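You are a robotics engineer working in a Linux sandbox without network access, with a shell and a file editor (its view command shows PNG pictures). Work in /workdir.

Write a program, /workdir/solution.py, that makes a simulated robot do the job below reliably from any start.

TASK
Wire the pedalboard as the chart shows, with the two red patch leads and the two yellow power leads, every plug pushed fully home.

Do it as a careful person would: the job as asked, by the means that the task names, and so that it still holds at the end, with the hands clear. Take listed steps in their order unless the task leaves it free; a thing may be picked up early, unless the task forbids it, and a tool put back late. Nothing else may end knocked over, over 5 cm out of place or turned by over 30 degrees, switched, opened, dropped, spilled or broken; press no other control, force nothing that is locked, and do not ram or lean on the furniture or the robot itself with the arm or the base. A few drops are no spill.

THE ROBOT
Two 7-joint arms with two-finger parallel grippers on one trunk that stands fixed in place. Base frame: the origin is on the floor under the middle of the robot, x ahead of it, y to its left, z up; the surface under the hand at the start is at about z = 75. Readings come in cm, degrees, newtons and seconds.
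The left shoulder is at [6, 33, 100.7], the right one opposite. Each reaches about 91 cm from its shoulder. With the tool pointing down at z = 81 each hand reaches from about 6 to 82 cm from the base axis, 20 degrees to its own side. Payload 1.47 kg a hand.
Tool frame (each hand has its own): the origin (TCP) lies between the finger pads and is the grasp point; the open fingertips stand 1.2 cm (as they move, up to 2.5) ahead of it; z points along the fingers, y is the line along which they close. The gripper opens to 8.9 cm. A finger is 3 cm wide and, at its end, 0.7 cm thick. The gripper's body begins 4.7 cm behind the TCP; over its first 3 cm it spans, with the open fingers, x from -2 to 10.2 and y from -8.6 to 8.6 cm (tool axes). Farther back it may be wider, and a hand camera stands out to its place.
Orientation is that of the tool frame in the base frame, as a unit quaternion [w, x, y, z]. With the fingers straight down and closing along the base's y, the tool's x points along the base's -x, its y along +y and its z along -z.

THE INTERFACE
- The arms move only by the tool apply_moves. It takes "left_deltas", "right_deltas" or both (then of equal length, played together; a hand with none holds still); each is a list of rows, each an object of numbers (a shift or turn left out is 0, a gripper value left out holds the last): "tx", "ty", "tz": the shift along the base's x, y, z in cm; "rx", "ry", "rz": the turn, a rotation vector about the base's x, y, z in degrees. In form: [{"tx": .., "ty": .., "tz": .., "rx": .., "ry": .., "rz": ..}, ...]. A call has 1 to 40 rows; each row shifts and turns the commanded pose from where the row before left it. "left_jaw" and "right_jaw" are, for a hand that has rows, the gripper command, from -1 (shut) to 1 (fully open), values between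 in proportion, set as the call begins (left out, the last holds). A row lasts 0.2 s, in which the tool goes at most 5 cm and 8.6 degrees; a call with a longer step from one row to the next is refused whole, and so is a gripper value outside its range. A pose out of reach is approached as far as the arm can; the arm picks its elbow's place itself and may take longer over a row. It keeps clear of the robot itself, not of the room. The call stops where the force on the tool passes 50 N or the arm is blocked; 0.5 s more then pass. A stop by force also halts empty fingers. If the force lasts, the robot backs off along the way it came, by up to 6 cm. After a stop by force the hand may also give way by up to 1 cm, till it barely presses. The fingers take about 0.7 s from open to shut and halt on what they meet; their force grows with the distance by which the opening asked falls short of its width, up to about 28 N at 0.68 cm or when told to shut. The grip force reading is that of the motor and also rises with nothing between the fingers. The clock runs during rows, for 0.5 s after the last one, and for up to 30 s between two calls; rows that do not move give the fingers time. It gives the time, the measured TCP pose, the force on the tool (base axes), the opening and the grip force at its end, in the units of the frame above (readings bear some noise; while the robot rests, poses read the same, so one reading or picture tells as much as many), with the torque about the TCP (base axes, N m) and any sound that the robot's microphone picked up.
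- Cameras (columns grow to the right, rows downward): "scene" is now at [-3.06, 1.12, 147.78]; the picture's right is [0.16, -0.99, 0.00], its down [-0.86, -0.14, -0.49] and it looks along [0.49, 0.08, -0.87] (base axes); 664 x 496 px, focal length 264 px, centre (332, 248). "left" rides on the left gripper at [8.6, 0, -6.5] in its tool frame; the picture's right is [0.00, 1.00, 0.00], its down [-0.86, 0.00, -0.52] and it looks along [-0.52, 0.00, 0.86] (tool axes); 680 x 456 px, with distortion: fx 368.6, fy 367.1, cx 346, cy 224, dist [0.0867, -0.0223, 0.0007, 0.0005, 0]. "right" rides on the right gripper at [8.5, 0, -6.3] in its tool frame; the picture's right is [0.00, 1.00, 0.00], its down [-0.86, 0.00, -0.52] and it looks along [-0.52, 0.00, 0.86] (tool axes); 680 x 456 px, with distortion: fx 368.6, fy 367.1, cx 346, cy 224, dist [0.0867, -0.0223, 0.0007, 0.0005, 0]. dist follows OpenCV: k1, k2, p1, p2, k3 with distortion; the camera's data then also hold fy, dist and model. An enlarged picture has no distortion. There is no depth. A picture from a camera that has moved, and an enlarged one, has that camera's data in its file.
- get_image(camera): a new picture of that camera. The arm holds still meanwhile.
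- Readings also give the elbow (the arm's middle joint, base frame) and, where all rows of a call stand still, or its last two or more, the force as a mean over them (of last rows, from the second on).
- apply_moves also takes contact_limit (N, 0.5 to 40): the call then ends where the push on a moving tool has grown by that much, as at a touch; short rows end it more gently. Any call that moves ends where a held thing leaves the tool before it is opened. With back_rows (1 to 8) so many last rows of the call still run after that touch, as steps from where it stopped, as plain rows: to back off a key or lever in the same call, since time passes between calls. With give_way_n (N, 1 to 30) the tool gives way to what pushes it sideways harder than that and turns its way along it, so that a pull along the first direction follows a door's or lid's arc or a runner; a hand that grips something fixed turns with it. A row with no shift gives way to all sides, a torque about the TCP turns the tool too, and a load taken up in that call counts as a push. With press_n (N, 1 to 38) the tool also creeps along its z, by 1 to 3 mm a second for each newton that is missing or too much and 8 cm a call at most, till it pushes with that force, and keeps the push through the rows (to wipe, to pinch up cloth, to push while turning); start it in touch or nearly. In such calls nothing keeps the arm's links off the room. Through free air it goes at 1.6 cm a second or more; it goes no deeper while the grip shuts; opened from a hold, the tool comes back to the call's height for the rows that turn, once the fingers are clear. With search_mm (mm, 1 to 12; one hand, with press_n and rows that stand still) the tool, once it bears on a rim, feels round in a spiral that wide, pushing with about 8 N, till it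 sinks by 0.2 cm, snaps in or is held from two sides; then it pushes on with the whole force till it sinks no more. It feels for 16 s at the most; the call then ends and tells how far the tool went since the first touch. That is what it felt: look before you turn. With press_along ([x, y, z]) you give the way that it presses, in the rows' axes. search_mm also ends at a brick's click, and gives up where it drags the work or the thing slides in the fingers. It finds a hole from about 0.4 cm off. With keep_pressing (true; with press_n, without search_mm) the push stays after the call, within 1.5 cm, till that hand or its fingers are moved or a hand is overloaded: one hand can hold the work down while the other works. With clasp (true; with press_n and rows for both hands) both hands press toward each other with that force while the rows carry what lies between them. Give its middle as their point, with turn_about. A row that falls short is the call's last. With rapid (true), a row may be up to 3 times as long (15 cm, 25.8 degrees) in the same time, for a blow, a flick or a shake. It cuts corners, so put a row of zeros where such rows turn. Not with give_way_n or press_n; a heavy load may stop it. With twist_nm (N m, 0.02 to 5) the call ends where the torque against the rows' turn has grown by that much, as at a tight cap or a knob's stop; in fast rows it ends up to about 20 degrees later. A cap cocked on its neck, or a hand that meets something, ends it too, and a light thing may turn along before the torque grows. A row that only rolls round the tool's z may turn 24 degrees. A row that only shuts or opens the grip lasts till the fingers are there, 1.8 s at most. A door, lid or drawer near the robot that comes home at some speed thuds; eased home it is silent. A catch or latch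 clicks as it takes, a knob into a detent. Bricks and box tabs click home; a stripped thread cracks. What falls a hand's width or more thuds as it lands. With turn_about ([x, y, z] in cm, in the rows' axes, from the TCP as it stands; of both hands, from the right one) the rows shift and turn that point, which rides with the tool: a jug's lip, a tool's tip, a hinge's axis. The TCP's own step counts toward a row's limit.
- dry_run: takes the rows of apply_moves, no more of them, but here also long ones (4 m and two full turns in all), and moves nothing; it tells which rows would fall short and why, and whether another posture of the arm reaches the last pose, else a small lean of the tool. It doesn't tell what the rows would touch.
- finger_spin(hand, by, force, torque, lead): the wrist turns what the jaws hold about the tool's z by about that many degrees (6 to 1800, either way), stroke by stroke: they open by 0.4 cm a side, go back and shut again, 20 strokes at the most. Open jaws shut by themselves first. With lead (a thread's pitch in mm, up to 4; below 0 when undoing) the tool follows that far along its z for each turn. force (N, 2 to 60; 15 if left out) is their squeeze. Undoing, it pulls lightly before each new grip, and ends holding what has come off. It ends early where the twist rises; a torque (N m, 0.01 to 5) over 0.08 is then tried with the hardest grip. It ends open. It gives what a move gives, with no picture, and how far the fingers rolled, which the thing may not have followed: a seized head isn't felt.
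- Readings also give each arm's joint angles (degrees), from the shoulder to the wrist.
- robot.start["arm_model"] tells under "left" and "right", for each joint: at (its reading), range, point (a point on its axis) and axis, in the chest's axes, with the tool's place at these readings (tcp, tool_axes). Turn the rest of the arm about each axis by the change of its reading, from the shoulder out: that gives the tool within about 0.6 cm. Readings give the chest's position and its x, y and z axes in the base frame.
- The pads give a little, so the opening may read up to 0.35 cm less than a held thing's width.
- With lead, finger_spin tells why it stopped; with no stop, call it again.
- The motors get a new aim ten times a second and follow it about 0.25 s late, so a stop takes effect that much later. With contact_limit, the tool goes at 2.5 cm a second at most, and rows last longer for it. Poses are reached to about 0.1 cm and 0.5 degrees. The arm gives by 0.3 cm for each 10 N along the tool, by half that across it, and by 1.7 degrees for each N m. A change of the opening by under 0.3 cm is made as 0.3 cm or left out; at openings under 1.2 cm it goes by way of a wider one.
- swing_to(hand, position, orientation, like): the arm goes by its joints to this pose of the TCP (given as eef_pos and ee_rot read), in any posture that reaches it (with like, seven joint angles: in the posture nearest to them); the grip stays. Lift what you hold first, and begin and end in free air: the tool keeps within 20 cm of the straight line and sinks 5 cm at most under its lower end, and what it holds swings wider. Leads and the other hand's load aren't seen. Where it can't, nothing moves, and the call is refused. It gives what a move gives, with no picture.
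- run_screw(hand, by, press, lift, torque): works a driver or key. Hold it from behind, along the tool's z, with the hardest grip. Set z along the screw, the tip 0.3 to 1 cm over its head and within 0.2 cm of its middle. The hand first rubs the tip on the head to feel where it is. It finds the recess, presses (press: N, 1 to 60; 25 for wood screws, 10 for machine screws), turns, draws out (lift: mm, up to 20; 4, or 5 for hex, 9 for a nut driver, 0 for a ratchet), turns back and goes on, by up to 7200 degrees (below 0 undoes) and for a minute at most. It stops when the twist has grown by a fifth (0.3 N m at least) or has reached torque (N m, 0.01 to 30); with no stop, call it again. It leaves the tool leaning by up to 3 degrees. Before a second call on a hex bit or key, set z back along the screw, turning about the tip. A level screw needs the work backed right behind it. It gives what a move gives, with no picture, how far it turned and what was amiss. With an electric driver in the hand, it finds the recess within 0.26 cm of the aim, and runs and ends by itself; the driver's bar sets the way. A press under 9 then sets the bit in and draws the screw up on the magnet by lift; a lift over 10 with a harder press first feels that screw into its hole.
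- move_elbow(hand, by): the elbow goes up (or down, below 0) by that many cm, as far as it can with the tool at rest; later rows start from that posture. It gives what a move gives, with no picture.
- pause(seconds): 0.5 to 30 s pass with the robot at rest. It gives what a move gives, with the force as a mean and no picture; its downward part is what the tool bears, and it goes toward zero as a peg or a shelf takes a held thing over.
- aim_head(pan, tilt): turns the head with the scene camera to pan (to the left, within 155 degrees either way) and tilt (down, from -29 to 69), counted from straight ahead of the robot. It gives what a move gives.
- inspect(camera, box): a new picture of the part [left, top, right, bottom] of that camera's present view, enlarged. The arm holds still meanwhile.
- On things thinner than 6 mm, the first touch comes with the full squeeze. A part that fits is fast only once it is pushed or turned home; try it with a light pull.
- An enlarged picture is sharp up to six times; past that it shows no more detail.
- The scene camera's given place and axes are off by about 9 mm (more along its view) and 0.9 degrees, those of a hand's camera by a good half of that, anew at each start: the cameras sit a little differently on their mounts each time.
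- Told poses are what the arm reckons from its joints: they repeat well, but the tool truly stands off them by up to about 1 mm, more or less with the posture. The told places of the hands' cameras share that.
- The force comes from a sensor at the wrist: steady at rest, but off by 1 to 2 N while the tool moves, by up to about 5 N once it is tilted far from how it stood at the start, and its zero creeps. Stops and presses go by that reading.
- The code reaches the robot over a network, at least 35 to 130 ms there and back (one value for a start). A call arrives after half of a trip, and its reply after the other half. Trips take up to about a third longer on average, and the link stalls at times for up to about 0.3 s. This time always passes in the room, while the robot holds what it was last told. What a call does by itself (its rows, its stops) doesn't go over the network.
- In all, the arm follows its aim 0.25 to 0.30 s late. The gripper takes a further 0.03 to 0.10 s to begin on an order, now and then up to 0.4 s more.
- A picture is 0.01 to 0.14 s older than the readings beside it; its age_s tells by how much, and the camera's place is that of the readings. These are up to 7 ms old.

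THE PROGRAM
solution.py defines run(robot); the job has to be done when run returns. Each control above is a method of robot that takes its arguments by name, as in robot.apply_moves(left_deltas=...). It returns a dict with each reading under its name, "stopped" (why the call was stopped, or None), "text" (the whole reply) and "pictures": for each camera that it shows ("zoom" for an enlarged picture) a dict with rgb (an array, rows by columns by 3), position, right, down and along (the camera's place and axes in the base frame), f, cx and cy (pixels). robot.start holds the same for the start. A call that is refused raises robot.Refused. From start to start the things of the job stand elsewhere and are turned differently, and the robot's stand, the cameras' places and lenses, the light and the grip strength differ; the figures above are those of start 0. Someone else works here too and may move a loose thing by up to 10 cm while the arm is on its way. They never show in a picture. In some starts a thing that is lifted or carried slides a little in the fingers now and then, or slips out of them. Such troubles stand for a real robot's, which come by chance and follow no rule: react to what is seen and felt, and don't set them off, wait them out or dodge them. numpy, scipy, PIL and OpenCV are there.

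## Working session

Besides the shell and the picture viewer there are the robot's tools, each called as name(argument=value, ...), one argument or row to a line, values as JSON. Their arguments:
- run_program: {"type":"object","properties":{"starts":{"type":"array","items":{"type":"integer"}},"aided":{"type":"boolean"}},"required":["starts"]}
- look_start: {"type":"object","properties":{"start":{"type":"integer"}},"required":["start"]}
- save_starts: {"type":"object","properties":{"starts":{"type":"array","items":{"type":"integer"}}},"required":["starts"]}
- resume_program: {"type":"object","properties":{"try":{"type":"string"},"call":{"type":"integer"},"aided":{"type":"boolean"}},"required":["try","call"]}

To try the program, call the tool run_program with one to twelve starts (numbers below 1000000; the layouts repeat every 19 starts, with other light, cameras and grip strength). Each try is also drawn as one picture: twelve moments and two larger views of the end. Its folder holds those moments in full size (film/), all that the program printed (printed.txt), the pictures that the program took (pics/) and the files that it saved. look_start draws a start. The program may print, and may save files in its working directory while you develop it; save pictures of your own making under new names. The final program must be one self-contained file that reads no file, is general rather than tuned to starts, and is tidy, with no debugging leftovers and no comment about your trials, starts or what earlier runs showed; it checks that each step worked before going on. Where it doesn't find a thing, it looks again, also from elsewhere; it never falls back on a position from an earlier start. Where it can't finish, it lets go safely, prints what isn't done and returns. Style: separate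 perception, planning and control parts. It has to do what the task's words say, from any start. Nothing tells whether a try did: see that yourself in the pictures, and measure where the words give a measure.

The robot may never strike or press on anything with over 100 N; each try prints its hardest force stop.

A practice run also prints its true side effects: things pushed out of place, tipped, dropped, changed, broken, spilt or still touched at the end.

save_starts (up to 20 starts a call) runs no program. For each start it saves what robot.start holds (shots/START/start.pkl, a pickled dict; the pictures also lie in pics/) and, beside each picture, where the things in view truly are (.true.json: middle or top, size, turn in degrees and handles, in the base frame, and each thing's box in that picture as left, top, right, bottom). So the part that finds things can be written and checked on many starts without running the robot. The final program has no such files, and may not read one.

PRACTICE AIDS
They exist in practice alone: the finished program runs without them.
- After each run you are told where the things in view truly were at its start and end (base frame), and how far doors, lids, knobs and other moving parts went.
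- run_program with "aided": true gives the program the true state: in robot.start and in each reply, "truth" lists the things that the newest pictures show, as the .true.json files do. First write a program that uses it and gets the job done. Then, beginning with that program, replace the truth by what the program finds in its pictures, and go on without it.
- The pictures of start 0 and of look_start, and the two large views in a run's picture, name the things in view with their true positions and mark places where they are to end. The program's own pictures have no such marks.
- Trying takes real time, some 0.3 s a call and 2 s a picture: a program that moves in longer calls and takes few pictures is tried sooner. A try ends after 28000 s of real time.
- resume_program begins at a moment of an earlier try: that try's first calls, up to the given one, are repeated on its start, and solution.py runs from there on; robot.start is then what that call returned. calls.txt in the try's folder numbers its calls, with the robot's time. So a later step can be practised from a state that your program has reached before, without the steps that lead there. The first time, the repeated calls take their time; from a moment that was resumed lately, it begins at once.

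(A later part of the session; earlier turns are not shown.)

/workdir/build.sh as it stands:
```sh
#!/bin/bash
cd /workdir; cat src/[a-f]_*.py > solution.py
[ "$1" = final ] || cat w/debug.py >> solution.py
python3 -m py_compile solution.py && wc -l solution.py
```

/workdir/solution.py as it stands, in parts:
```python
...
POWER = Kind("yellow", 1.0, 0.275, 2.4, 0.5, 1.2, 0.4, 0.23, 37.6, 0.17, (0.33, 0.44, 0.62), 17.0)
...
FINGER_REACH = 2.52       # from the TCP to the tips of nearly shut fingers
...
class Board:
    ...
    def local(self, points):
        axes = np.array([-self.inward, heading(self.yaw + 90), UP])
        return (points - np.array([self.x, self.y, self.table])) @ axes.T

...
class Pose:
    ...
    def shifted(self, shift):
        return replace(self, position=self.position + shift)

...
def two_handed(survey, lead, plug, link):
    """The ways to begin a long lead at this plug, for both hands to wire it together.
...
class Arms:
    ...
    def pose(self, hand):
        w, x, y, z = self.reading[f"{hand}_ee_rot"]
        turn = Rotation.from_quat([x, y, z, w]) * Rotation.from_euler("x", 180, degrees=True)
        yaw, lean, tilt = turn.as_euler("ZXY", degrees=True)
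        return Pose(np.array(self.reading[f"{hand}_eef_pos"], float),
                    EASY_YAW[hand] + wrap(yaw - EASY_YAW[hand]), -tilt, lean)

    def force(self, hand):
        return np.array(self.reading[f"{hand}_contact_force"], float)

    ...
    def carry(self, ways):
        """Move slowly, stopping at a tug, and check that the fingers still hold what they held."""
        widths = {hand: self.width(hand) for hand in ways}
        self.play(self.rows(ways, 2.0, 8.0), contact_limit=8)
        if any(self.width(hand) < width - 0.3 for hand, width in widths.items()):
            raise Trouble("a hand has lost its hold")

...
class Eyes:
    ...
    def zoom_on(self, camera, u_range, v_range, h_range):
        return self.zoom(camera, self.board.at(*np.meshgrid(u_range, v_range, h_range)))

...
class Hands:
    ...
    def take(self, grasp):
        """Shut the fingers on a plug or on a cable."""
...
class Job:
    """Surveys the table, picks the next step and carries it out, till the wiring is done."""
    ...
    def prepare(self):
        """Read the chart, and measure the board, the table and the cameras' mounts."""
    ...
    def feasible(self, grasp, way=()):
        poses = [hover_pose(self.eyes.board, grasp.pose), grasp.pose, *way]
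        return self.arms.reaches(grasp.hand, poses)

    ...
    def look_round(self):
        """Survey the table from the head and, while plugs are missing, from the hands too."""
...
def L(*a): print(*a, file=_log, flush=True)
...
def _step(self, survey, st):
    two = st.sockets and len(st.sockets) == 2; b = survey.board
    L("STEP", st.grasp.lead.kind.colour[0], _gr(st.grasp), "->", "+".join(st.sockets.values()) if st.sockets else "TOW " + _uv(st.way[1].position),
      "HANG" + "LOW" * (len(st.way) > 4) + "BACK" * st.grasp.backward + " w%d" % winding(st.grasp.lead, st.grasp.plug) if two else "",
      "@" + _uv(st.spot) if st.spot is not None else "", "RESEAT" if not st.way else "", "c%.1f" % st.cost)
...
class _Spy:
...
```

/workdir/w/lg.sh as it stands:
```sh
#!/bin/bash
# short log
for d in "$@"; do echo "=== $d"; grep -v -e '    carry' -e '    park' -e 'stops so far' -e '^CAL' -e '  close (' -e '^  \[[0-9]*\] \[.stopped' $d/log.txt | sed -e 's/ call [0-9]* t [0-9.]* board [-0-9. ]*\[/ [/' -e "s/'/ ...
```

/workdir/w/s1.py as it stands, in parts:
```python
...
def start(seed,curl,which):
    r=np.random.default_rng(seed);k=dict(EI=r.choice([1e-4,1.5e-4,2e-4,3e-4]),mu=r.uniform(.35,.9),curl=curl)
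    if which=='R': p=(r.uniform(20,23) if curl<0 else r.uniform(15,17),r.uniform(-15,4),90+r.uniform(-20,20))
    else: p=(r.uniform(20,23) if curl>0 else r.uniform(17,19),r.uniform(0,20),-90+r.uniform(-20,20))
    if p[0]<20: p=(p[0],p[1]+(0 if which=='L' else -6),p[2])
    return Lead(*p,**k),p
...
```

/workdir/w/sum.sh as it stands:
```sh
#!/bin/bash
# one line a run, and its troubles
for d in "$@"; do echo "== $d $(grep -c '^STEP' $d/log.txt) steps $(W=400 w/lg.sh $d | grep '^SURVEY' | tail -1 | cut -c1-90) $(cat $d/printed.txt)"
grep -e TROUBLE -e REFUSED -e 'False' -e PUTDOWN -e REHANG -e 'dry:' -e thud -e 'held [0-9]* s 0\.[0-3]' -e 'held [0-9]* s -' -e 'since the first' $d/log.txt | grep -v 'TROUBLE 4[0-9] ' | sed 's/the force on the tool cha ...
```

```bash
cd /workdir; w/sum.sh runs/051_* | grep -v 'dry:'; for s in 1009 1085; do echo $s; grep -e ^SURVEY -e ^STEP -e TROUBLE -e HANDV -e PUTD -e REHANG -e thud runs/051_start$s/log.txt | cut -c1-200; done
```

```text
== runs/051_start1009 5 steps SURVEY 16 [R1 R2 Y2] Not done: no lead joins delay DC and supply 12V
  TROUBLE 222 stopped in row 12 (right hand): TOUCH
  [226] ['heard: thud, thud']
== runs/051_start1028 7 steps SURVEY 9 [R1 R2 Y2, Y1] 
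  TROUBLE 287 the fingers shut to 0.0 cm
== runs/051_start1047 6 steps SURVEY 8 [R1 R2 Y2, Y1] 
  TROUBLE 225 stopped in row 12 (right hand): TOUCH
== runs/051_start1066 6 steps SURVEY 8 [R1 R2 Y2, Y1] 
  TROUBLE 220 stopped in row 12 (right hand): TOUCH
== runs/051_start1085 13 steps SURVEY 38 [R1 R2 Y1] Not done: no lead joins chorus DC and supply 9V
  TROUBLE 226 stopped in row 12 (right hand): TOUCH
  TROUBLE 230 stopped in row 5 (right hand): the held thing left the tool
  PUTDOWN ['right'] [0.0]
  TROUBLE 275 stopped in row 13 (left hand): TOUCH
  TROUBLE 278 the fingers shut to 0.28 cm
  TROUBLE 304 the fingers shut to 0.04 cm
  TROUBLE 329 stopped in row 11 (left hand): TOUCH
  TROUBLE 355 the fingers shut to 0.0 cm
  TROUBLE 381 the fingers shut to 0.0 cm
  TROUBLE 409 stopped in row 10 (left hand): TOUCH
  [437] ['heard: thud, thud']
== runs/051_start1104 7 steps SURVEY 9 [R1 R2 Y2, Y1] 
  TROUBLE 226 stopped in row 12 (right hand): TOUCH
  TROUBLE 242 stopped in row 12 (right hand): TOUCH
== runs/051_start320 7 steps SURVEY 9 [R1 R2 Y2, Y1] 
== runs/051_start321 6 steps SURVEY 8 [R1 R2 Y2, Y1] 
== runs/051_start322 6 steps SURVEY 8 [R1 R2 Y2, Y1] 
== runs/051_start323 6 steps SURVEY 8 [R1 R2 Y2, Y1] 
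== runs/051_start324 8 steps SURVEY 10 [R1 R2 Y2, Y1] 
  push fuzz OUT False False n 20 peak 19.8 end(u,v,h) [-3.16  0.03  0.02] | 1.07:4/2 1.37:3/1 1.63:3/1 1.77:6/2 1.88:10/2 1.97:15/
== runs/051_start326 9 steps SURVEY 11 [R1 R2 Y2, Y1] 
  TROUBLE 255 stopped in row 12 (left hand): TOUCH
  TROUBLE 271 stopped in row 13 (right hand): TOUCH
1009
SURVEY 1 call 37 t 52.7 board 47.58 -2.71 1.53 ['r:(10.4,-14.5,106)-(4.6,-12.9,105)', 'r:(4.7,5.4,-104)-(10.6,6.7,-104)', 'y:(24.1,1.4,89)-(18.2,1.1,89)', 'y:(19.1,-6.1,-95)-(25.0,-5.6,-96)'] {}
  TROUBLE 42 stopped in row 10 (left hand): the force on the tool changed by as much as was asked; the commanded pose now lies on the row's line, as far along as the tool got
SURVEY 2 call 51 t 87.2 board 47.58 -2.71 1.53 ['r:(10.4,-14.5,105)-(4.6,-12.9,105)', 'r:(4.7,5.4,-104)-(10.6,6.7,-104)', 'y:(24.1,1.4,89)-(18.2,1.1,89)', 'y:(19.1,-6.1,-95)-(25.0,-5.6,-95)'] {}
STEP r (10.6,6.7,-104) left -103/2.8 -> chorus IN  @(12.0,29.0)  c0.4
SURVEY 3 call 91 t 184.5 board 47.58 -2.71 1.53 ['r:chorus IN-(12.6,22.3,73)', 'r:(10.4,-14.5,106)-(4.6,-12.9,105)', 'y:(24.2,1.4,89)-(18.2,1.1,89)', 'y:(19.0,-6.1,-96)-(25.0,-5.6,-95)'] {'chorus IN':
STEP r (12.6,22.3,73) left 75/2.8 -> fuzz OUT    c0.7
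SURVEY 4 call 133 t 259.9 board 47.58 -2.71 1.53 ['r:fuzz OUT-chorus IN', 'r:(10.4,-14.5,106)-(4.6,-12.9,105)', 'y:(24.2,1.5,89)-(18.2,1.1,89)', 'y:(19.0,-6.1,-96)-(25.0,-5.6,-95)'] {'fuzz OUT': -0.1,
STEP r (10.4,-14.5,106) right 107/2.8 -> delay IN  @(12.0,-26.4)  c3.7
SURVEY 5 call 174 t 347.8 board 47.58 -2.71 1.53 ['r:fuzz OUT-chorus IN', 'r:delay IN-(12.2,-14.7,-70)', 'y:(24.1,1.4,90)-(18.2,1.1,89)', 'y:(19.1,-6.1,-96)-(25.0,-5.7,-96)'] {'fuzz OUT': -0.1, 'choru
STEP r (12.2,-14.7,-70) right -69/2.8 -> chorus OUT    c1.2
SURVEY 6 call 215 t 425.7 board 47.58 -2.71 1.53 ['r:fuzz OUT-chorus IN', 'r:chorus OUT-delay IN', 'y:(24.1,1.4,90)-(18.2,1.1,89)', 'y:(19.1,-6.1,-96)-(25.0,-5.6,-96)'] {'fuzz OUT': -0.1, 'chorus IN':
STEP y (19.1,-6.1,-96) right -95/2.1 AHEAD6.0 -> chorus DC+supply 9V HANG w-185 @(19.0,-0.8)  c15.6
  TROUBLE 222 stopped in row 12 (right hand): the force on the tool changed by as much as was asked; the commanded pose now lies on the row's line, as far along as the tool got
  [226] ['heard: thud, thud']
SURVEY 7 call 285 t 589.9 board 47.58 -2.71 1.53 ['r:fuzz OUT-chorus IN', 'r:chorus OUT-delay IN', 'y:chorus DC-supply 9V'] {'fuzz OUT': -0.1, 'chorus IN': -0.1, 'chorus DC': -0.1, 'chorus OUT': -0.1,
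HANDVIEW 8 call 289 t 595.8 board 47.58 -2.71 1.53 ['r:fuzz OUT-chorus IN', 'r:chorus OUT-delay IN', 'y:chorus DC-supply 9V'] {'fuzz OUT': -0.1, 'chorus IN': -0.1, 'chorus DC': -0.1, 'chorus OUT': -0.
HANDVIEW 9 call 294 t 605.1 board 47.58 -2.71 1.53 ['r:fuzz OUT-chorus IN', 'r:chorus OUT-delay IN', 'y:chorus DC-supply 9V'] {'fuzz OUT': -0.1, 'chorus IN': -0.1, 'chorus DC': -0.1, 'chorus OUT': -0.
SURVEY 10 call 298 t 610.8 board 47.58 -2.71 1.53 ['r:fuzz OUT-chorus IN', 'r:chorus OUT-delay IN', 'y:chorus DC-supply 9V'] {'fuzz OUT': -0.1, 'chorus IN': -0.1, 'chorus DC': -0.1, 'chorus OUT': -0.1
HANDVIEW 11 call 302 t 617.0 board 47.58 -2.71 1.53 ['r:fuzz OUT-chorus IN', 'r:chorus OUT-delay IN', 'y:chorus DC-supply 9V'] {'fuzz OUT': -0.1, 'chorus IN': -0.1, 'chorus DC': -0.1, 'chorus OUT': -0
HANDVIEW 12 call 307 t 626.1 board 47.58 -2.71 1.53 ['r:fuzz OUT-chorus IN', 'r:chorus OUT-delay IN', 'y:chorus DC-supply 9V'] {'fuzz OUT': -0.1, 'chorus IN': -0.1, 'chorus DC': -0.1, 'chorus OUT': -0
SURVEY 13 call 311 t 631.5 board 47.58 -2.71 1.53 ['r:fuzz OUT-chorus IN', 'r:chorus OUT-delay IN', 'y:chorus DC-supply 9V'] {'fuzz OUT': -0.1, 'chorus IN': -0.1, 'chorus DC': -0.1, 'chorus OUT': -0.1
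HANDVIEW 14 call 315 t 637.5 board 47.58 -2.71 1.53 ['r:fuzz OUT-chorus IN', 'r:chorus OUT-delay IN', 'y:chorus DC-supply 9V'] {'fuzz OUT': -0.1, 'chorus IN': -0.1, 'chorus DC': -0.1, 'chorus OUT': -0
HANDVIEW 15 call 320 t 646.7 board 47.58 -2.71 1.53 ['r:fuzz OUT-chorus IN', 'r:chorus OUT-delay IN', 'y:chorus DC-supply 9V'] {'fuzz OUT': -0.1, 'chorus IN': -0.1, 'chorus DC': -0.1, 'chorus OUT': -0
SURVEY 16 call 324 t 652.4 board 47.58 -2.71 1.53 ['r:fuzz OUT-chorus IN', 'r:chorus OUT-delay IN', 'y:chorus DC-supply 9V'] {'fuzz OUT': -0.1, 'chorus IN': -0.1, 'chorus DC': -0.1, 'chorus OUT': -0.1
HANDVIEW 17 call 328 t 658.2 board 47.58 -2.71 1.53 ['r:fuzz OUT-chorus IN', 'r:chorus OUT-delay IN', 'y:chorus DC-supply 9V'] {'fuzz OUT': -0.1, 'chorus IN': -0.1, 'chorus DC': -0.1, 'chorus OUT': -0
HANDVIEW 18 call 333 t 667.1 board 47.58 -2.71 1.53 ['r:fuzz OUT-chorus IN', 'r:chorus OUT-delay IN', 'y:chorus DC-supply 9V'] {'fuzz OUT': -0.1, 'chorus IN': -0.1, 'chorus DC': -0.1, 'chorus OUT': -0
1085
SURVEY 1 call 37 t 54.5 board 47.58 -2.81 1.24 ['r:(4.6,-12.9,106)-(10.4,-14.5,106)', 'r:(10.6,6.7,-103)-(4.7,5.4,-104)', 'y:(19.0,-6.1,-95)-(25.0,-5.6,-96)', 'y:(24.2,1.5,88)-(18.2,1.1,88)'] {}
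  TROUBLE 41 stopped in row 10 (left hand): the force on the tool changed by as much as was asked; the commanded pose now lies on the row's line, as far along as the tool got
SURVEY 2 call 50 t 87.2 board 47.58 -2.81 1.24 ['r:(10.4,-14.5,106)-(4.6,-12.9,106)', 'r:(10.6,6.7,-103)-(4.7,5.4,-104)', 'y:(19.0,-6.1,-95)-(25.0,-5.7,-96)', 'y:(24.2,1.5,88)-(18.2,1.1,88)'] {}
STEP r (10.6,6.7,-103) left -102/2.8 -> chorus IN  @(12.0,29.0)  c0.4
SURVEY 3 call 93 t 190.2 board 47.58 -2.81 1.24 ['r:chorus IN-(12.4,22.7,73)', 'r:(4.6,-12.9,106)-(10.4,-14.5,106)', 'y:(19.0,-6.1,-95)-(25.0,-5.6,-96)', 'y:(24.2,1.5,88)-(18.2,1.2,88)'] {'chorus IN':
STEP r (12.4,22.7,73) left 74/2.8 -> fuzz OUT    c0.7
SURVEY 4 call 137 t 269.5 board 47.65 -2.77 1.10 ['r:fuzz OUT-chorus IN', 'r:(10.4,-14.5,106)-(4.6,-12.9,106)', 'y:(24.2,1.4,88)-(18.3,1.1,89)', 'y:(19.1,-6.1,-95)-(25.1,-5.7,-96)'] {'fuzz OUT': -0.06
STEP r (10.4,-14.5,106) right 107/2.8 -> delay IN  @(12.0,-26.4)  c3.5
SURVEY 5 call 178 t 359.9 board 47.65 -2.77 1.10 ['r:fuzz OUT-chorus IN', 'r:delay IN-(12.3,-15.2,-72)', 'y:(24.3,1.4,87)-(18.3,1.1,88)', 'y:(19.4,-6.1,-100)-(25.1,-5.7,-96)'] {'fuzz OUT': -0.06, 'cho
STEP r (12.3,-15.2,-72) right -71/2.8 -> chorus OUT    c1.2
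SURVEY 6 call 218 t 438.2 board 47.65 -2.77 1.10 ['r:fuzz OUT-chorus IN', 'r:chorus OUT-delay IN', 'y:(24.3,1.4,87)-(18.3,1.1,89)', 'y:(19.4,-6.1,-99)-(25.1,-5.7,-95)'] {'fuzz OUT': -0.06, 'chorus IN'
STEP y (19.4,-6.1,-99) right -98/2.4 AHEAD6.0 -> chorus DC+supply 9V HANG w-185 @(19.0,-0.9)  c14.2
  TROUBLE 226 stopped in row 12 (right hand): the force on the tool changed by as much as was asked; the commanded pose now lies on the row's line, as far along as the tool got
  TROUBLE 230 stopped in row 5 (right hand): the held thing left the tool; the commanded pose is now the measured one
  PUTDOWN ['right'] [0.0]
SURVEY 7 call 238 t 481.6 board 47.65 -2.77 1.10 ['r:fuzz OUT-chorus IN', 'r:chorus OUT-delay IN', 'y:(23.6,1.1,94)-(20.8,0.1,95)', 'y:(24.0,-6.4,-93)-(22.0,-8.3,-109)'] {'fuzz OUT': -0.06, 'chorus IN
STEP y (20.8,0.1,95)^ left -83/2.1 -> TOW (19.0,1.7)    c25.8
SURVEY 8 call 258 t 516.6 board 47.65 -2.77 1.10 ['r:fuzz OUT-chorus IN', 'r:chorus OUT-delay IN', 'y:(23.9,3.1,87)-(22.1,1.6,83)', 'y:(26.8,-3.0,-145)'] {'fuzz OUT': -0.06, 'chorus IN': -0.06, 'choru
HANDVIEW 9 call 262 t 523.3 board 47.65 -2.77 1.10 ['r:fuzz OUT-chorus IN', 'r:chorus OUT-delay IN', 'y:(22.1,1.4,84)-(23.9,3.0,86)'] {'fuzz OUT': -0.06, 'chorus IN': -0.06, 'chorus OUT': -0.06, 'dela
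HANDVIEW 10 call 267 t 533.0 board 47.65 -2.77 1.10 ['r:fuzz OUT-chorus IN', 'r:chorus OUT-delay IN', 'y:(24.0,3.3,85)-(22.2,1.7,85)', 'y:(26.9,-3.0,-145)'] {'fuzz OUT': -0.06, 'chorus IN': -0.06, 'ch
STEP y (23.9,3.1,87) left 89/2.1 AHEAD-8.0 -> delay DC+supply 12V HANG w-180 @(18.9,7.1)  c11.6
  TROUBLE 275 stopped in row 13 (left hand): the force on the tool changed by as much as was asked; the commanded pose now lies on the row's line, as far along as the tool got
  TROUBLE 278 the fingers shut to 0.28 cm
SURVEY 11 call 286 t 576.4 board 47.65 -2.77 1.10 ['r:fuzz OUT-chorus IN', 'r:chorus OUT-delay IN', 'y:(24.6,9.5,95)-(22.5,8.6,100)', 'y:(28.9,5.0,-176)'] {'fuzz OUT': -0.06, 'chorus IN': -0.06, 'chor
HANDVIEW 12 call 290 t 583.2 board 47.65 -2.77 1.10 ['r:fuzz OUT-chorus IN', 'r:chorus OUT-delay IN', 'y:(24.6,9.4,93)-(22.5,8.5,99)'] {'fuzz OUT': -0.06, 'chorus IN': -0.06, 'chorus OUT': -0.06, 'del
HANDVIEW 13 call 295 t 592.7 board 47.65 -2.77 1.10 ['r:fuzz OUT-chorus IN', 'r:chorus OUT-delay IN', 'y:(24.7,9.8,93)-(22.6,8.8,99)'] {'fuzz OUT': -0.06, 'chorus IN': -0.06, 'chorus OUT': -0.06, 'del
STEP y (28.9,5.0,-176) left -175/2.4 -> chorus DC+supply 9V HANG w-265 @(18.9,7.1)  c16.6
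  TROUBLE 304 the fingers shut to 0.04 cm
SURVEY 14 call 312 t 626.1 board 47.65 -2.77 1.10 ['r:fuzz OUT-chorus IN', 'r:chorus OUT-delay IN', 'y:(23.0,8.2,100)-(24.9,9.2,93)', 'y:(29.3,4.5,-173)'] {'fuzz OUT': -0.06, 'chorus IN': -0.06, 'chor
HANDVIEW 15 call 316 t 632.2 board 47.65 -2.77 1.10 ['r:fuzz OUT-chorus IN', 'r:chorus OUT-delay IN', 'y:(24.8,9.1,91)-(23.0,8.2,99)', 'y:(27.9,4.9,91)'] {'fuzz OUT': -0.06, 'chorus IN': -0.06, 'choru
HANDVIEW 16 call 321 t 641.6 board 47.65 -2.77 1.10 ['r:fuzz OUT-chorus IN', 'r:chorus OUT-delay IN', 'y:(23.1,8.4,98)-(25.2,9.4,91)', 'y:(28.0,4.9,93)'] {'fuzz OUT': -0.06, 'chorus IN': -0.06, 'choru
STEP y (23.0,8.2,100) left 101/2.1 AHEAD-2.0 -> delay DC+supply 12V HANG w191 @(18.9,7.1)  c19.4
  TROUBLE 329 stopped in row 11 (left hand): the force on the tool changed by as much as was asked; the commanded pose now lies on the row's line, as far along as the tool got
SURVEY 17 call 337 t 676.8 board 47.65 -2.77 1.10 ['r:fuzz OUT-chorus IN', 'r:chorus OUT-delay IN', 'y:(23.8,8.1,99)-(25.9,9.6,91)', 'y:(30.0,4.0,-177)'] {'fuzz OUT': -0.06, 'chorus IN': -0.06, 'choru
HANDVIEW 18 call 341 t 683.5 board 47.65 -2.77 1.10 ['r:fuzz OUT-chorus IN', 'r:chorus OUT-delay IN', 'y:(23.7,8.0,102)-(25.9,9.5,89)'] {'fuzz OUT': -0.06, 'chorus IN': -0.06, 'chorus OUT': -0.06, 'de
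HANDVIEW 19 call 346 t 693.2 board 47.65 -2.77 1.10 ['r:fuzz OUT-chorus IN', 'r:chorus OUT-delay IN', 'y:(23.9,8.3,99)-(26.0,9.9,89)', 'y:(28.1,3.9,-95)'] {'fuzz OUT': -0.06, 'chorus IN': -0.06, 'chor
STEP y (30.0,4.0,-177) left -176/2.4 -> chorus DC+supply 9V HANG w-268 @(18.9,7.1)  c22.7
  TROUBLE 355 the fingers shut to 0.0 cm
SURVEY 20 call 363 t 727.1 board 47.65 -2.77 1.10 ['r:fuzz OUT-chorus IN', 'r:chorus OUT-delay IN', 'y:(25.9,9.6,91)-(23.8,8.1,101)', 'y:(30.3,3.9,-174)'] {'fuzz OUT': -0.06, 'chorus IN': -0.06, 'chor
HANDVIEW 21 call 367 t 733.3 board 47.65 -2.77 1.10 ['r:fuzz OUT-chorus IN', 'r:chorus OUT-delay IN', 'y:(26.0,9.4,88)-(23.8,8.1,100)'] {'fuzz OUT': -0.06, 'chorus IN': -0.06, 'chorus OUT': -0.06, 'de
HANDVIEW 22 call 372 t 742.8 board 47.65 -2.77 1.10 ['r:fuzz OUT-chorus IN', 'r:chorus OUT-delay IN', 'y:(23.9,8.4,99)-(26.0,9.9,88)', 'y:(28.0,4.0,-94)'] {'fuzz OUT': -0.06, 'chorus IN': -0.06, 'chor
STEP y (30.3,3.9,-174) left -173/2.4 -> chorus DC+supply 9V HANG w-265 @(18.9,7.1)  c22.5
  TROUBLE 381 the fingers shut to 0.0 cm
SURVEY 23 call 389 t 775.7 board 47.65 -2.77 1.10 ['r:fuzz OUT-chorus IN', 'r:chorus OUT-delay IN', 'y:(25.9,9.6,91)-(23.9,8.1,100)', 'y:(30.3,3.8,177)'] {'fuzz OUT': -0.06, 'chorus IN': -0.06, 'choru
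HANDVIEW 24 call 393 t 781.9 board 47.65 -2.77 1.10 ['r:fuzz OUT-chorus IN', 'r:chorus OUT-delay IN', 'y:(26.0,9.5,87)-(23.8,8.1,101)'] {'fuzz OUT': -0.06, 'chorus IN': -0.06, 'chorus OUT': -0.06, 'de
HANDVIEW 25 call 398 t 791.1 board 47.65 -2.77 1.10 ['r:fuzz OUT-chorus IN', 'r:chorus OUT-delay IN', 'y:(24.0,8.3,98)-(26.1,9.9,89)', 'y:(28.0,3.8,-96)'] {'fuzz OUT': -0.06, 'chorus IN': -0.06, 'chor
STEP y (23.9,8.1,100) left 101/2.1 AHEAD-2.0 -> delay DC+supply 12V HANG w190 @(18.9,7.1)  c25.7
  TROUBLE 409 stopped in row 10 (left hand): the force on the tool changed by as much as was asked; the commanded pose now lies on the row's line, as far along as the tool got
SURVEY 26 call 417 t 828.1 board 47.65 -2.77 1.10 ['r:fuzz OUT-chorus IN', 'r:chorus OUT-delay IN', 'y:(23.7,8.1,107)-(26.3,9.6,90)'] {'fuzz OUT': -0.06, 'chorus IN': -0.06, 'chorus OUT': -0.06, 'dela
HANDVIEW 27 call 421 t 834.1 board 47.65 -2.77 1.10 ['r:fuzz OUT-chorus IN', 'r:chorus OUT-delay IN', 'y:(23.7,8.0,105)-(26.3,9.4,89)'] {'fuzz OUT': -0.06, 'chorus IN': -0.06, 'chorus OUT': -0.06, 'de
HANDVIEW 28 call 426 t 843.4 board 47.65 -2.77 1.10 ['r:fuzz OUT-chorus IN', 'r:chorus OUT-delay IN', 'y:(23.8,8.4,107)-(26.5,9.9,86)'] {'fuzz OUT': -0.06, 'chorus IN': -0.06, 'chorus OUT': -0.06, 'de
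STEP y (26.3,9.6,90) left 91/1.8 -> delay DC+supply 12V HANG w-196 @(18.9,7.1)  c10.5
  [437] ['heard: thud, thud']
SURVEY 29 call 490 t 1006.2 board 47.65 -2.77 1.10 ['r:fuzz OUT-chorus IN', 'r:chorus OUT-delay IN', 'y:delay DC-supply 12V'] {'fuzz OUT': -0.06, 'chorus IN': -0.06, 'chorus OUT': -0.06, 'delay IN': 0
HANDVIEW 30 call 494 t 1012.0 board 47.65 -2.77 1.10 ['r:fuzz OUT-chorus IN', 'r:chorus OUT-delay IN', 'y:delay DC-supply 12V'] {'fuzz OUT': -0.06, 'chorus IN': -0.06, 'chorus OUT': -0.06, 'delay IN':
HANDVIEW 31 call 499 t 1021.2 board 47.65 -2.77 1.10 ['r:fuzz OUT-chorus IN', 'r:chorus OUT-delay IN', 'y:delay DC-supply 12V'] {'fuzz OUT': -0.06, 'chorus IN': -0.06, 'chorus OUT': -0.06, 'delay IN':
SURVEY 32 call 503 t 1026.8 board 47.65 -2.77 1.10 ['r:fuzz OUT-chorus IN', 'r:chorus OUT-delay IN', 'y:delay DC-supply 12V'] {'fuzz OUT': -0.06, 'chorus IN': -0.06, 'chorus OUT': -0.06, 'delay IN': 0
HANDVIEW 33 call 507 t 1032.5 board 47.65 -2.77 1.10 ['r:fuzz OUT-chorus IN', 'r:chorus OUT-delay IN', 'y:delay DC-supply 12V'] {'fuzz OUT': -0.06, 'chorus IN': -0.06, 'chorus OUT': -0.06, 'delay IN':
HANDVIEW 34 call 512 t 1041.8 board 47.65 -2.77 1.10 ['r:fuzz OUT-chorus IN', 'r:chorus OUT-delay IN', 'y:delay DC-supply 12V'] {'fuzz OUT': -0.06, 'chorus IN': -0.06, 'chorus OUT': -0.06, 'delay IN':
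SURVEY 35 call 516 t 1047.6 board 47.65 -2.77 1.10 ['r:fuzz OUT-chorus IN', 'r:chorus OUT-delay IN', 'y:delay DC-supply 12V'] {'fuzz OUT': -0.06, 'chorus IN': -0.06, 'chorus OUT': -0.06, 'delay IN': 0
HANDVIEW 36 call 520 t 1053.5 board 47.65 -2.77 1.10 ['r:fuzz OUT-chorus IN', 'r:chorus OUT-delay IN', 'y:delay DC-supply 12V'] {'fuzz OUT': -0.06, 'chorus IN': -0.06, 'chorus OUT': -0.06, 'delay IN':
HANDVIEW 37 call 525 t 1062.9 board 47.65 -2.77 1.10 ['r:fuzz OUT-chorus IN', 'r:chorus OUT-delay IN', 'y:delay DC-supply 12V'] {'fuzz OUT': -0.06, 'chorus IN': -0.06, 'chorus OUT': -0.06, 'delay IN':
SURVEY 38 call 529 t 1068.7 board 47.65 -2.77 1.10 ['r:fuzz OUT-chorus IN', 'r:chorus OUT-delay IN', 'y:delay DC-supply 12V'] {'fuzz OUT': -0.06, 'chorus IN': -0.06, 'chorus OUT': -0.06, 'delay IN': 0
HANDVIEW 39 call 533 t 1074.7 board 47.65 -2.77 1.10 ['r:fuzz OUT-chorus IN', 'r:chorus OUT-delay IN', 'y:delay DC-supply 12V'] {'fuzz OUT': -0.06, 'chorus IN': -0.06, 'chorus OUT': -0.06, 'delay IN':
HANDVIEW 40 call 538 t 1084.2 board 47.65 -2.77 1.10 ['r:fuzz OUT-chorus IN', 'r:chorus OUT-delay IN', 'y:delay DC-supply 12V'] {'fuzz OUT': -0.06, 'chorus IN': -0.06, 'chorus OUT': -0.06, 'delay IN':
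```

```bash
cd /workdir; cat w/tile.py; python3 w/tile.py w/t.png 4 0.55 runs/051_start1009/sv0[5-8].jpg runs/051_start1085/sv0[5-9].jpg runs/051_start1085/sv1[0-2].jpg
```

```text
import sys, cv2, numpy as np
# usage: tile.py out cols scale files...
out,cols,sc=sys.argv[1],int(sys.argv[2]),float(sys.argv[3])
ims=[]
for f in sys.argv[4:]:
    im=cv2.imread(f)
    im=cv2.resize(im,None,fx=sc,fy=sc,interpolation=cv2.INTER_AREA if sc<1 else cv2.INTER_CUBIC)
    cv2.putText(im,'/'.join(f.split('/')[-3::2]),(3,12),0,0.4,(0,255,255),1)
    ims.append(im)
H=max(i.shape[0] for i in ims);W=max(i.shape[1] for i in ims)
rows=(len(ims)+cols-1)//cols
o=np.zeros((rows*H,cols*W,3),np.uint8)
for k,i in enumerate(ims): o[k//cols*H:k//cols*H+i.shape[0],k%cols*W:k%cols*W+i.shape[1]]=i
cv2.imwrite(out,o)
```

View /workdir/w/t.png

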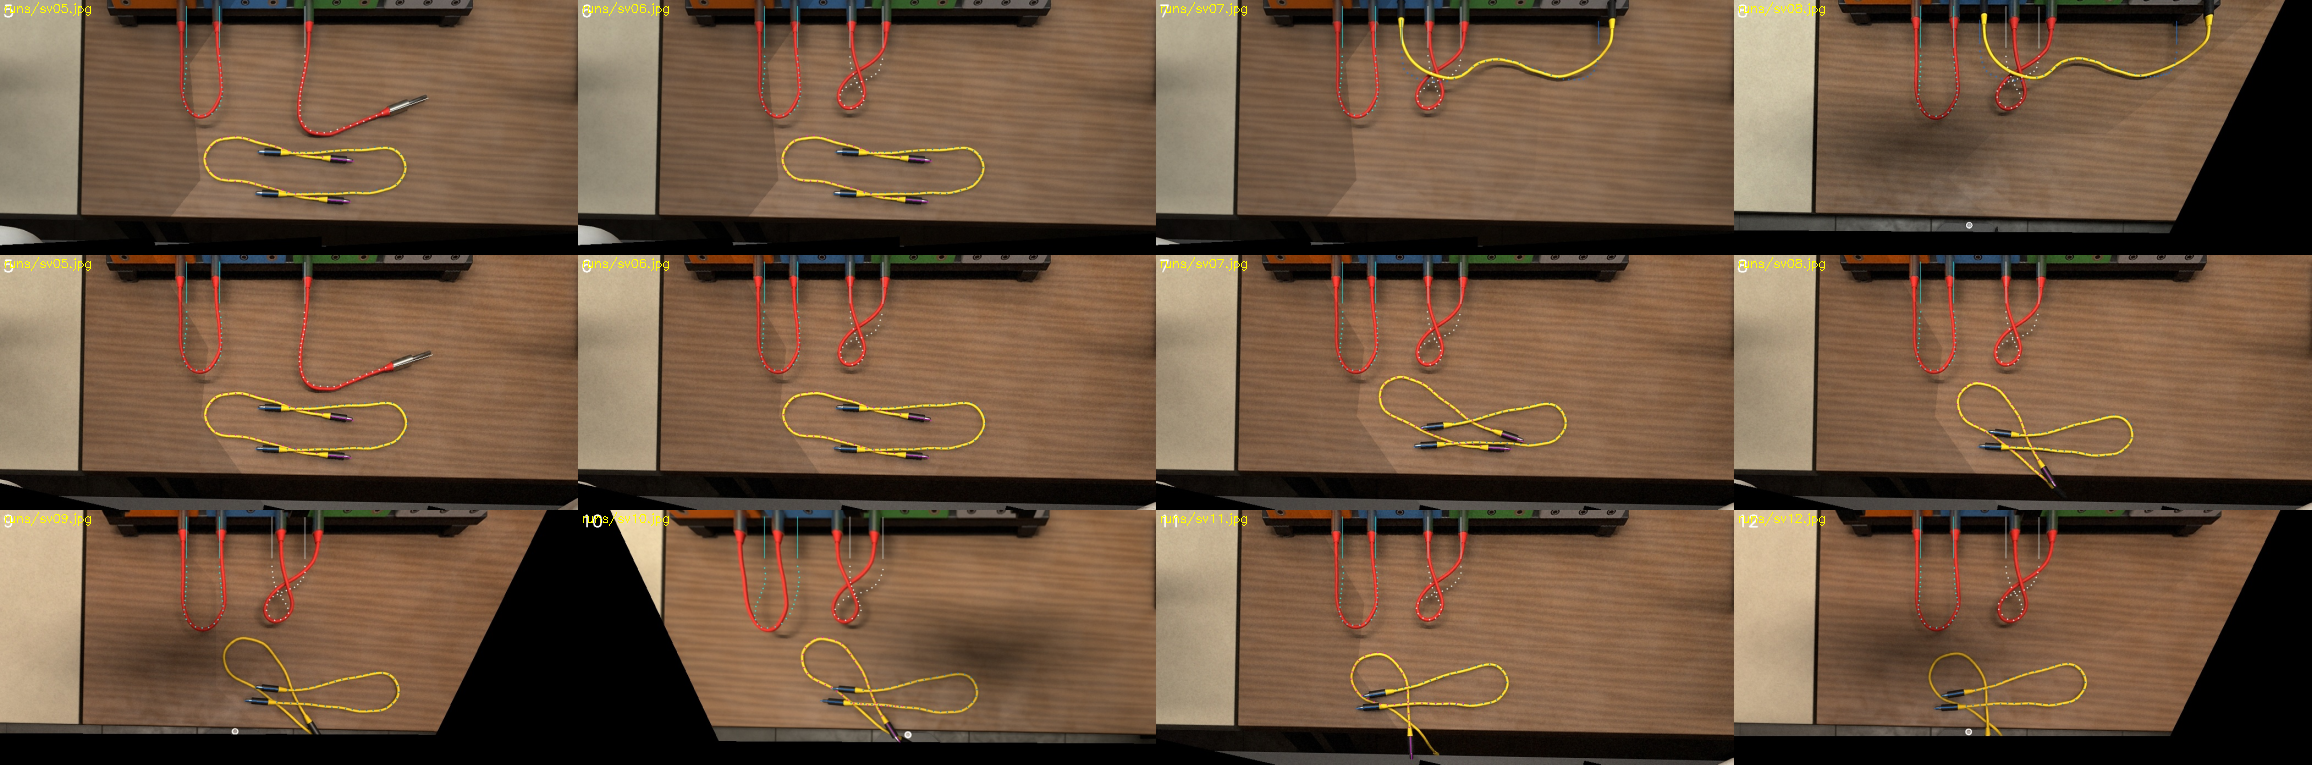

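```bash
cd /workdir; cat w/diag7.py; python3 - <<'E'
import glob,re
fs=[]
for f in sorted(glob.glob('runs/049*/log.txt')+glob.glob('runs/051_start1*/log.txt')):
    n=None;go=False
    for l in open(f):
        if l.startswith('STEP y') and 'HANG' in l: go=True
        if go and l.startswith('SURVEY'):
            fs.append(f.replace('log.txt','sv%02d.jpg'%int(l.split()[1]))); break
print(len(fs)); open('w/l.txt','w').write(' '.join(fs))
E
python3 w/tile.py w/t.png 5 0.36 $(cat w/l.txt); cat w/l.txt
```

```text
# ---- diagnostic: ways to lift one of two interlaced leads ----
import zlib
def run(robot):
    robot = _Spy(robot); job = Job(robot); job.prepare(); arms, hands, eyes = job.arms, job.hands, job.eyes
    code = zlib.crc32(robot.start["pictures"]["scene"]["rgb"].tobytes())
    which = "LLRL"[code % 4] if code % 8 != 3 else "R"
    L("VARIANT", which)
    s = job.look_round(); b = s.board
    ys = sorted((l for l in s.leads if l.kind is POWER), key=lambda l: b.local(l.cable.mean(0))[1])
    lead = ys[which == "L"]
    plug = min(lead.plugs, key=lambda p: b.local(p.neck)[0])
    st = min(two_handed(s, lead, plug, ("chorus DC", "supply 9V")), key=lambda x: x.cost); _step(job, s, st); hand = st.grasp.hand
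    L("  yaws", st.way[0].yaw, st.way[-1].yaw, st.way[1].tilt, job.feasible(st.grasp, st.way))
    def shot(name): cv2.imwrite(name, eyes.zoom_on("scene", (4, 32), (-25, 25), (0, 8)).rgb[:, :, ::-1])
    with suppress(*job.troubles):
        hands.take(st.grasp); L("  z", arms.pose(hand).position[2] - FINGER_REACH - b.table, arms.force(hand))
        shot("a_took.jpg")
        arms.carry({hand: st.way[:-2]}); shot("b_lifted.jpg")
        arms.carry({hand: st.way[-2:]}); arms.reading = robot.pause(seconds=4.0)
    shot("c_hung.jpg")
    L("END real %.0f s" % (_time.time() - _S["t0"]))
_wrap(Hands, "come_down", lambda r, self, hand, *a: L("  down", self.arms.pose(hand).position[2] - FINGER_REACH - self.eyes.board.table))
17
runs/049_start116/sv07.jpg runs/049_start135/sv08.jpg runs/049_start154/sv07.jpg runs/049_start2/sv07.jpg runs/049_start21/sv07.jpg runs/049_start306/sv07.jpg runs/049_start344/sv07.jpg runs/049_start40/sv08.jpg runs/049_start59/sv07.jpg runs/049_start78/sv08.jpg runs/049_start97/sv07.jpg runs/051_start1009/sv07.jpg runs/051_start1028/sv07.jpg runs/051_start1047/sv07.jpg runs/051_start1066/sv07.jpg runs/051_start1085/sv07.jpg runs/051_start1104/sv07.jpg
```

View /workdir/w/t.png

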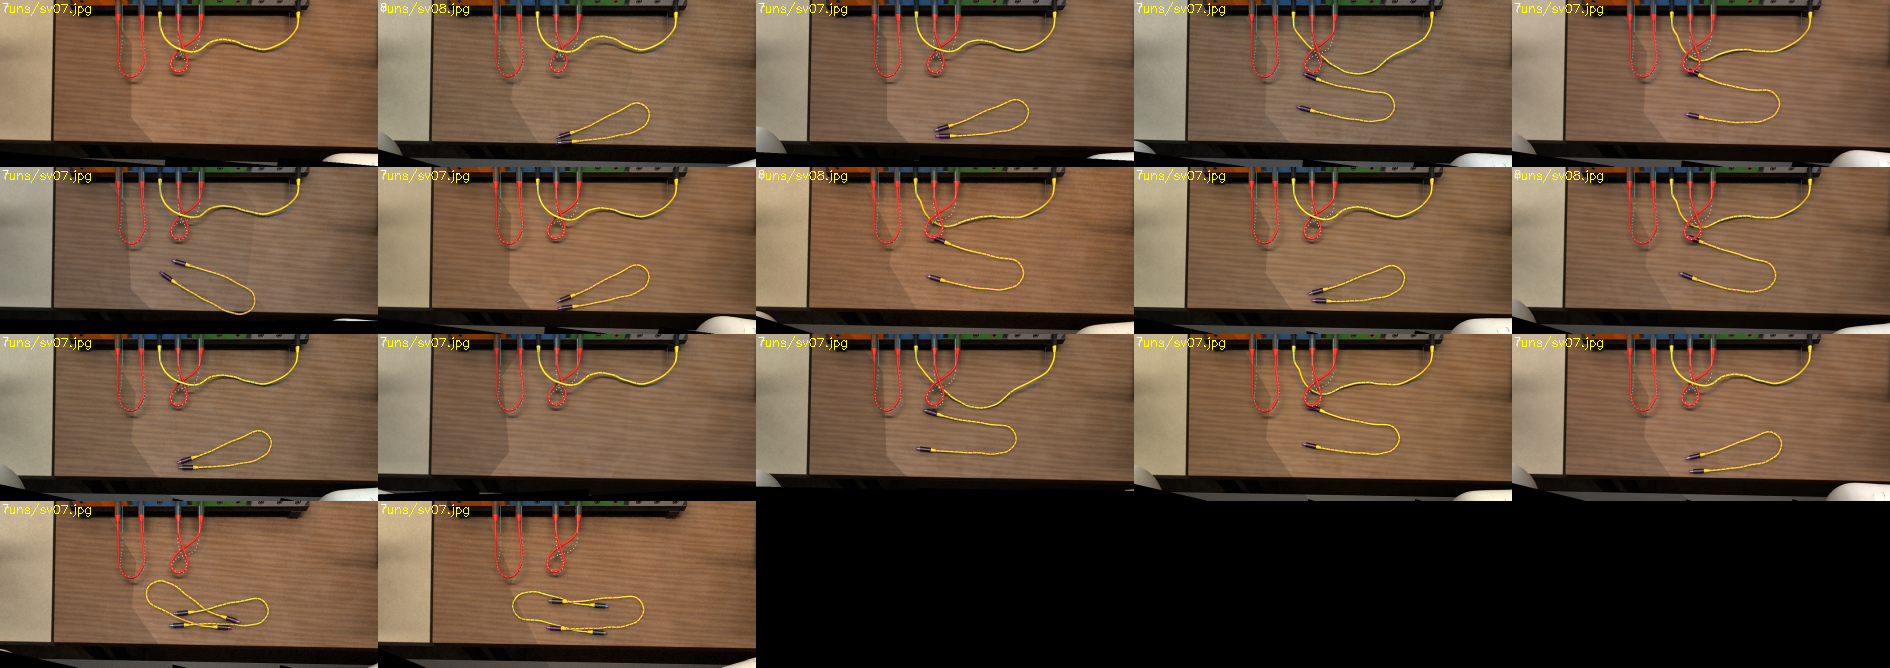

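```bash
cd /workdir; cat > w/diag8.py <<'E'

# ---- diagnostic: ways to lift one of two interlaced leads ----
import zlib
def run(robot):
    robot = _Spy(robot); job = Job(robot); job.prepare(); arms, hands, eyes = job.arms, job.hands, job.eyes
    code = zlib.crc32(robot.start["pictures"]["scene"]["rgb"].tobytes())
    inland = (3.5, 6.0)[code % 2]
    L("VARIANT", inland)
    s = job.look_round(); b = s.board
    ys = sorted((l for l in s.leads if l.kind is POWER), key=lambda l: b.local(l.cable.mean(0))[1])
    lead = ys[1]
    plug = min(lead.plugs, key=lambda p: b.local(p.neck)[0])
    st = min(two_handed(s, lead, plug, ("chorus DC", "supply 9V")), key=lambda x: x.cost); _step(job, s, st); hand = st.grasp.hand
    st.way[-3] = st.way[-3].shifted(inland * b.inward); st.way[-2] = st.way[-2].shifted(0.7 * inland * b.inward)
    L("  yaws", st.way[0].yaw, st.way[-1].yaw, st.way[1].tilt, job.feasible(st.grasp, st.way))
    def shot(name): cv2.imwrite(name, eyes.zoom_on("scene", (4, 32), (-25, 25), (0, 8)).rgb[:, :, ::-1])
    with suppress(*job.troubles):
        hands.take(st.grasp); L("  z", arms.pose(hand).position[2] - FINGER_REACH - b.table, arms.force(hand))
        shot("a_took.jpg")
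        arms.carry({hand: st.way}); arms.reading = robot.pause(seconds=4.0)
    shot("c_hung.jpg")
    L("END real %.0f s" % (_time.time() - _S["t0"]))
E
./build.sh; cat w/diag8.py >> solution.py; python3 -m py_compile solution.py
```

```text
2343 solution.py
```

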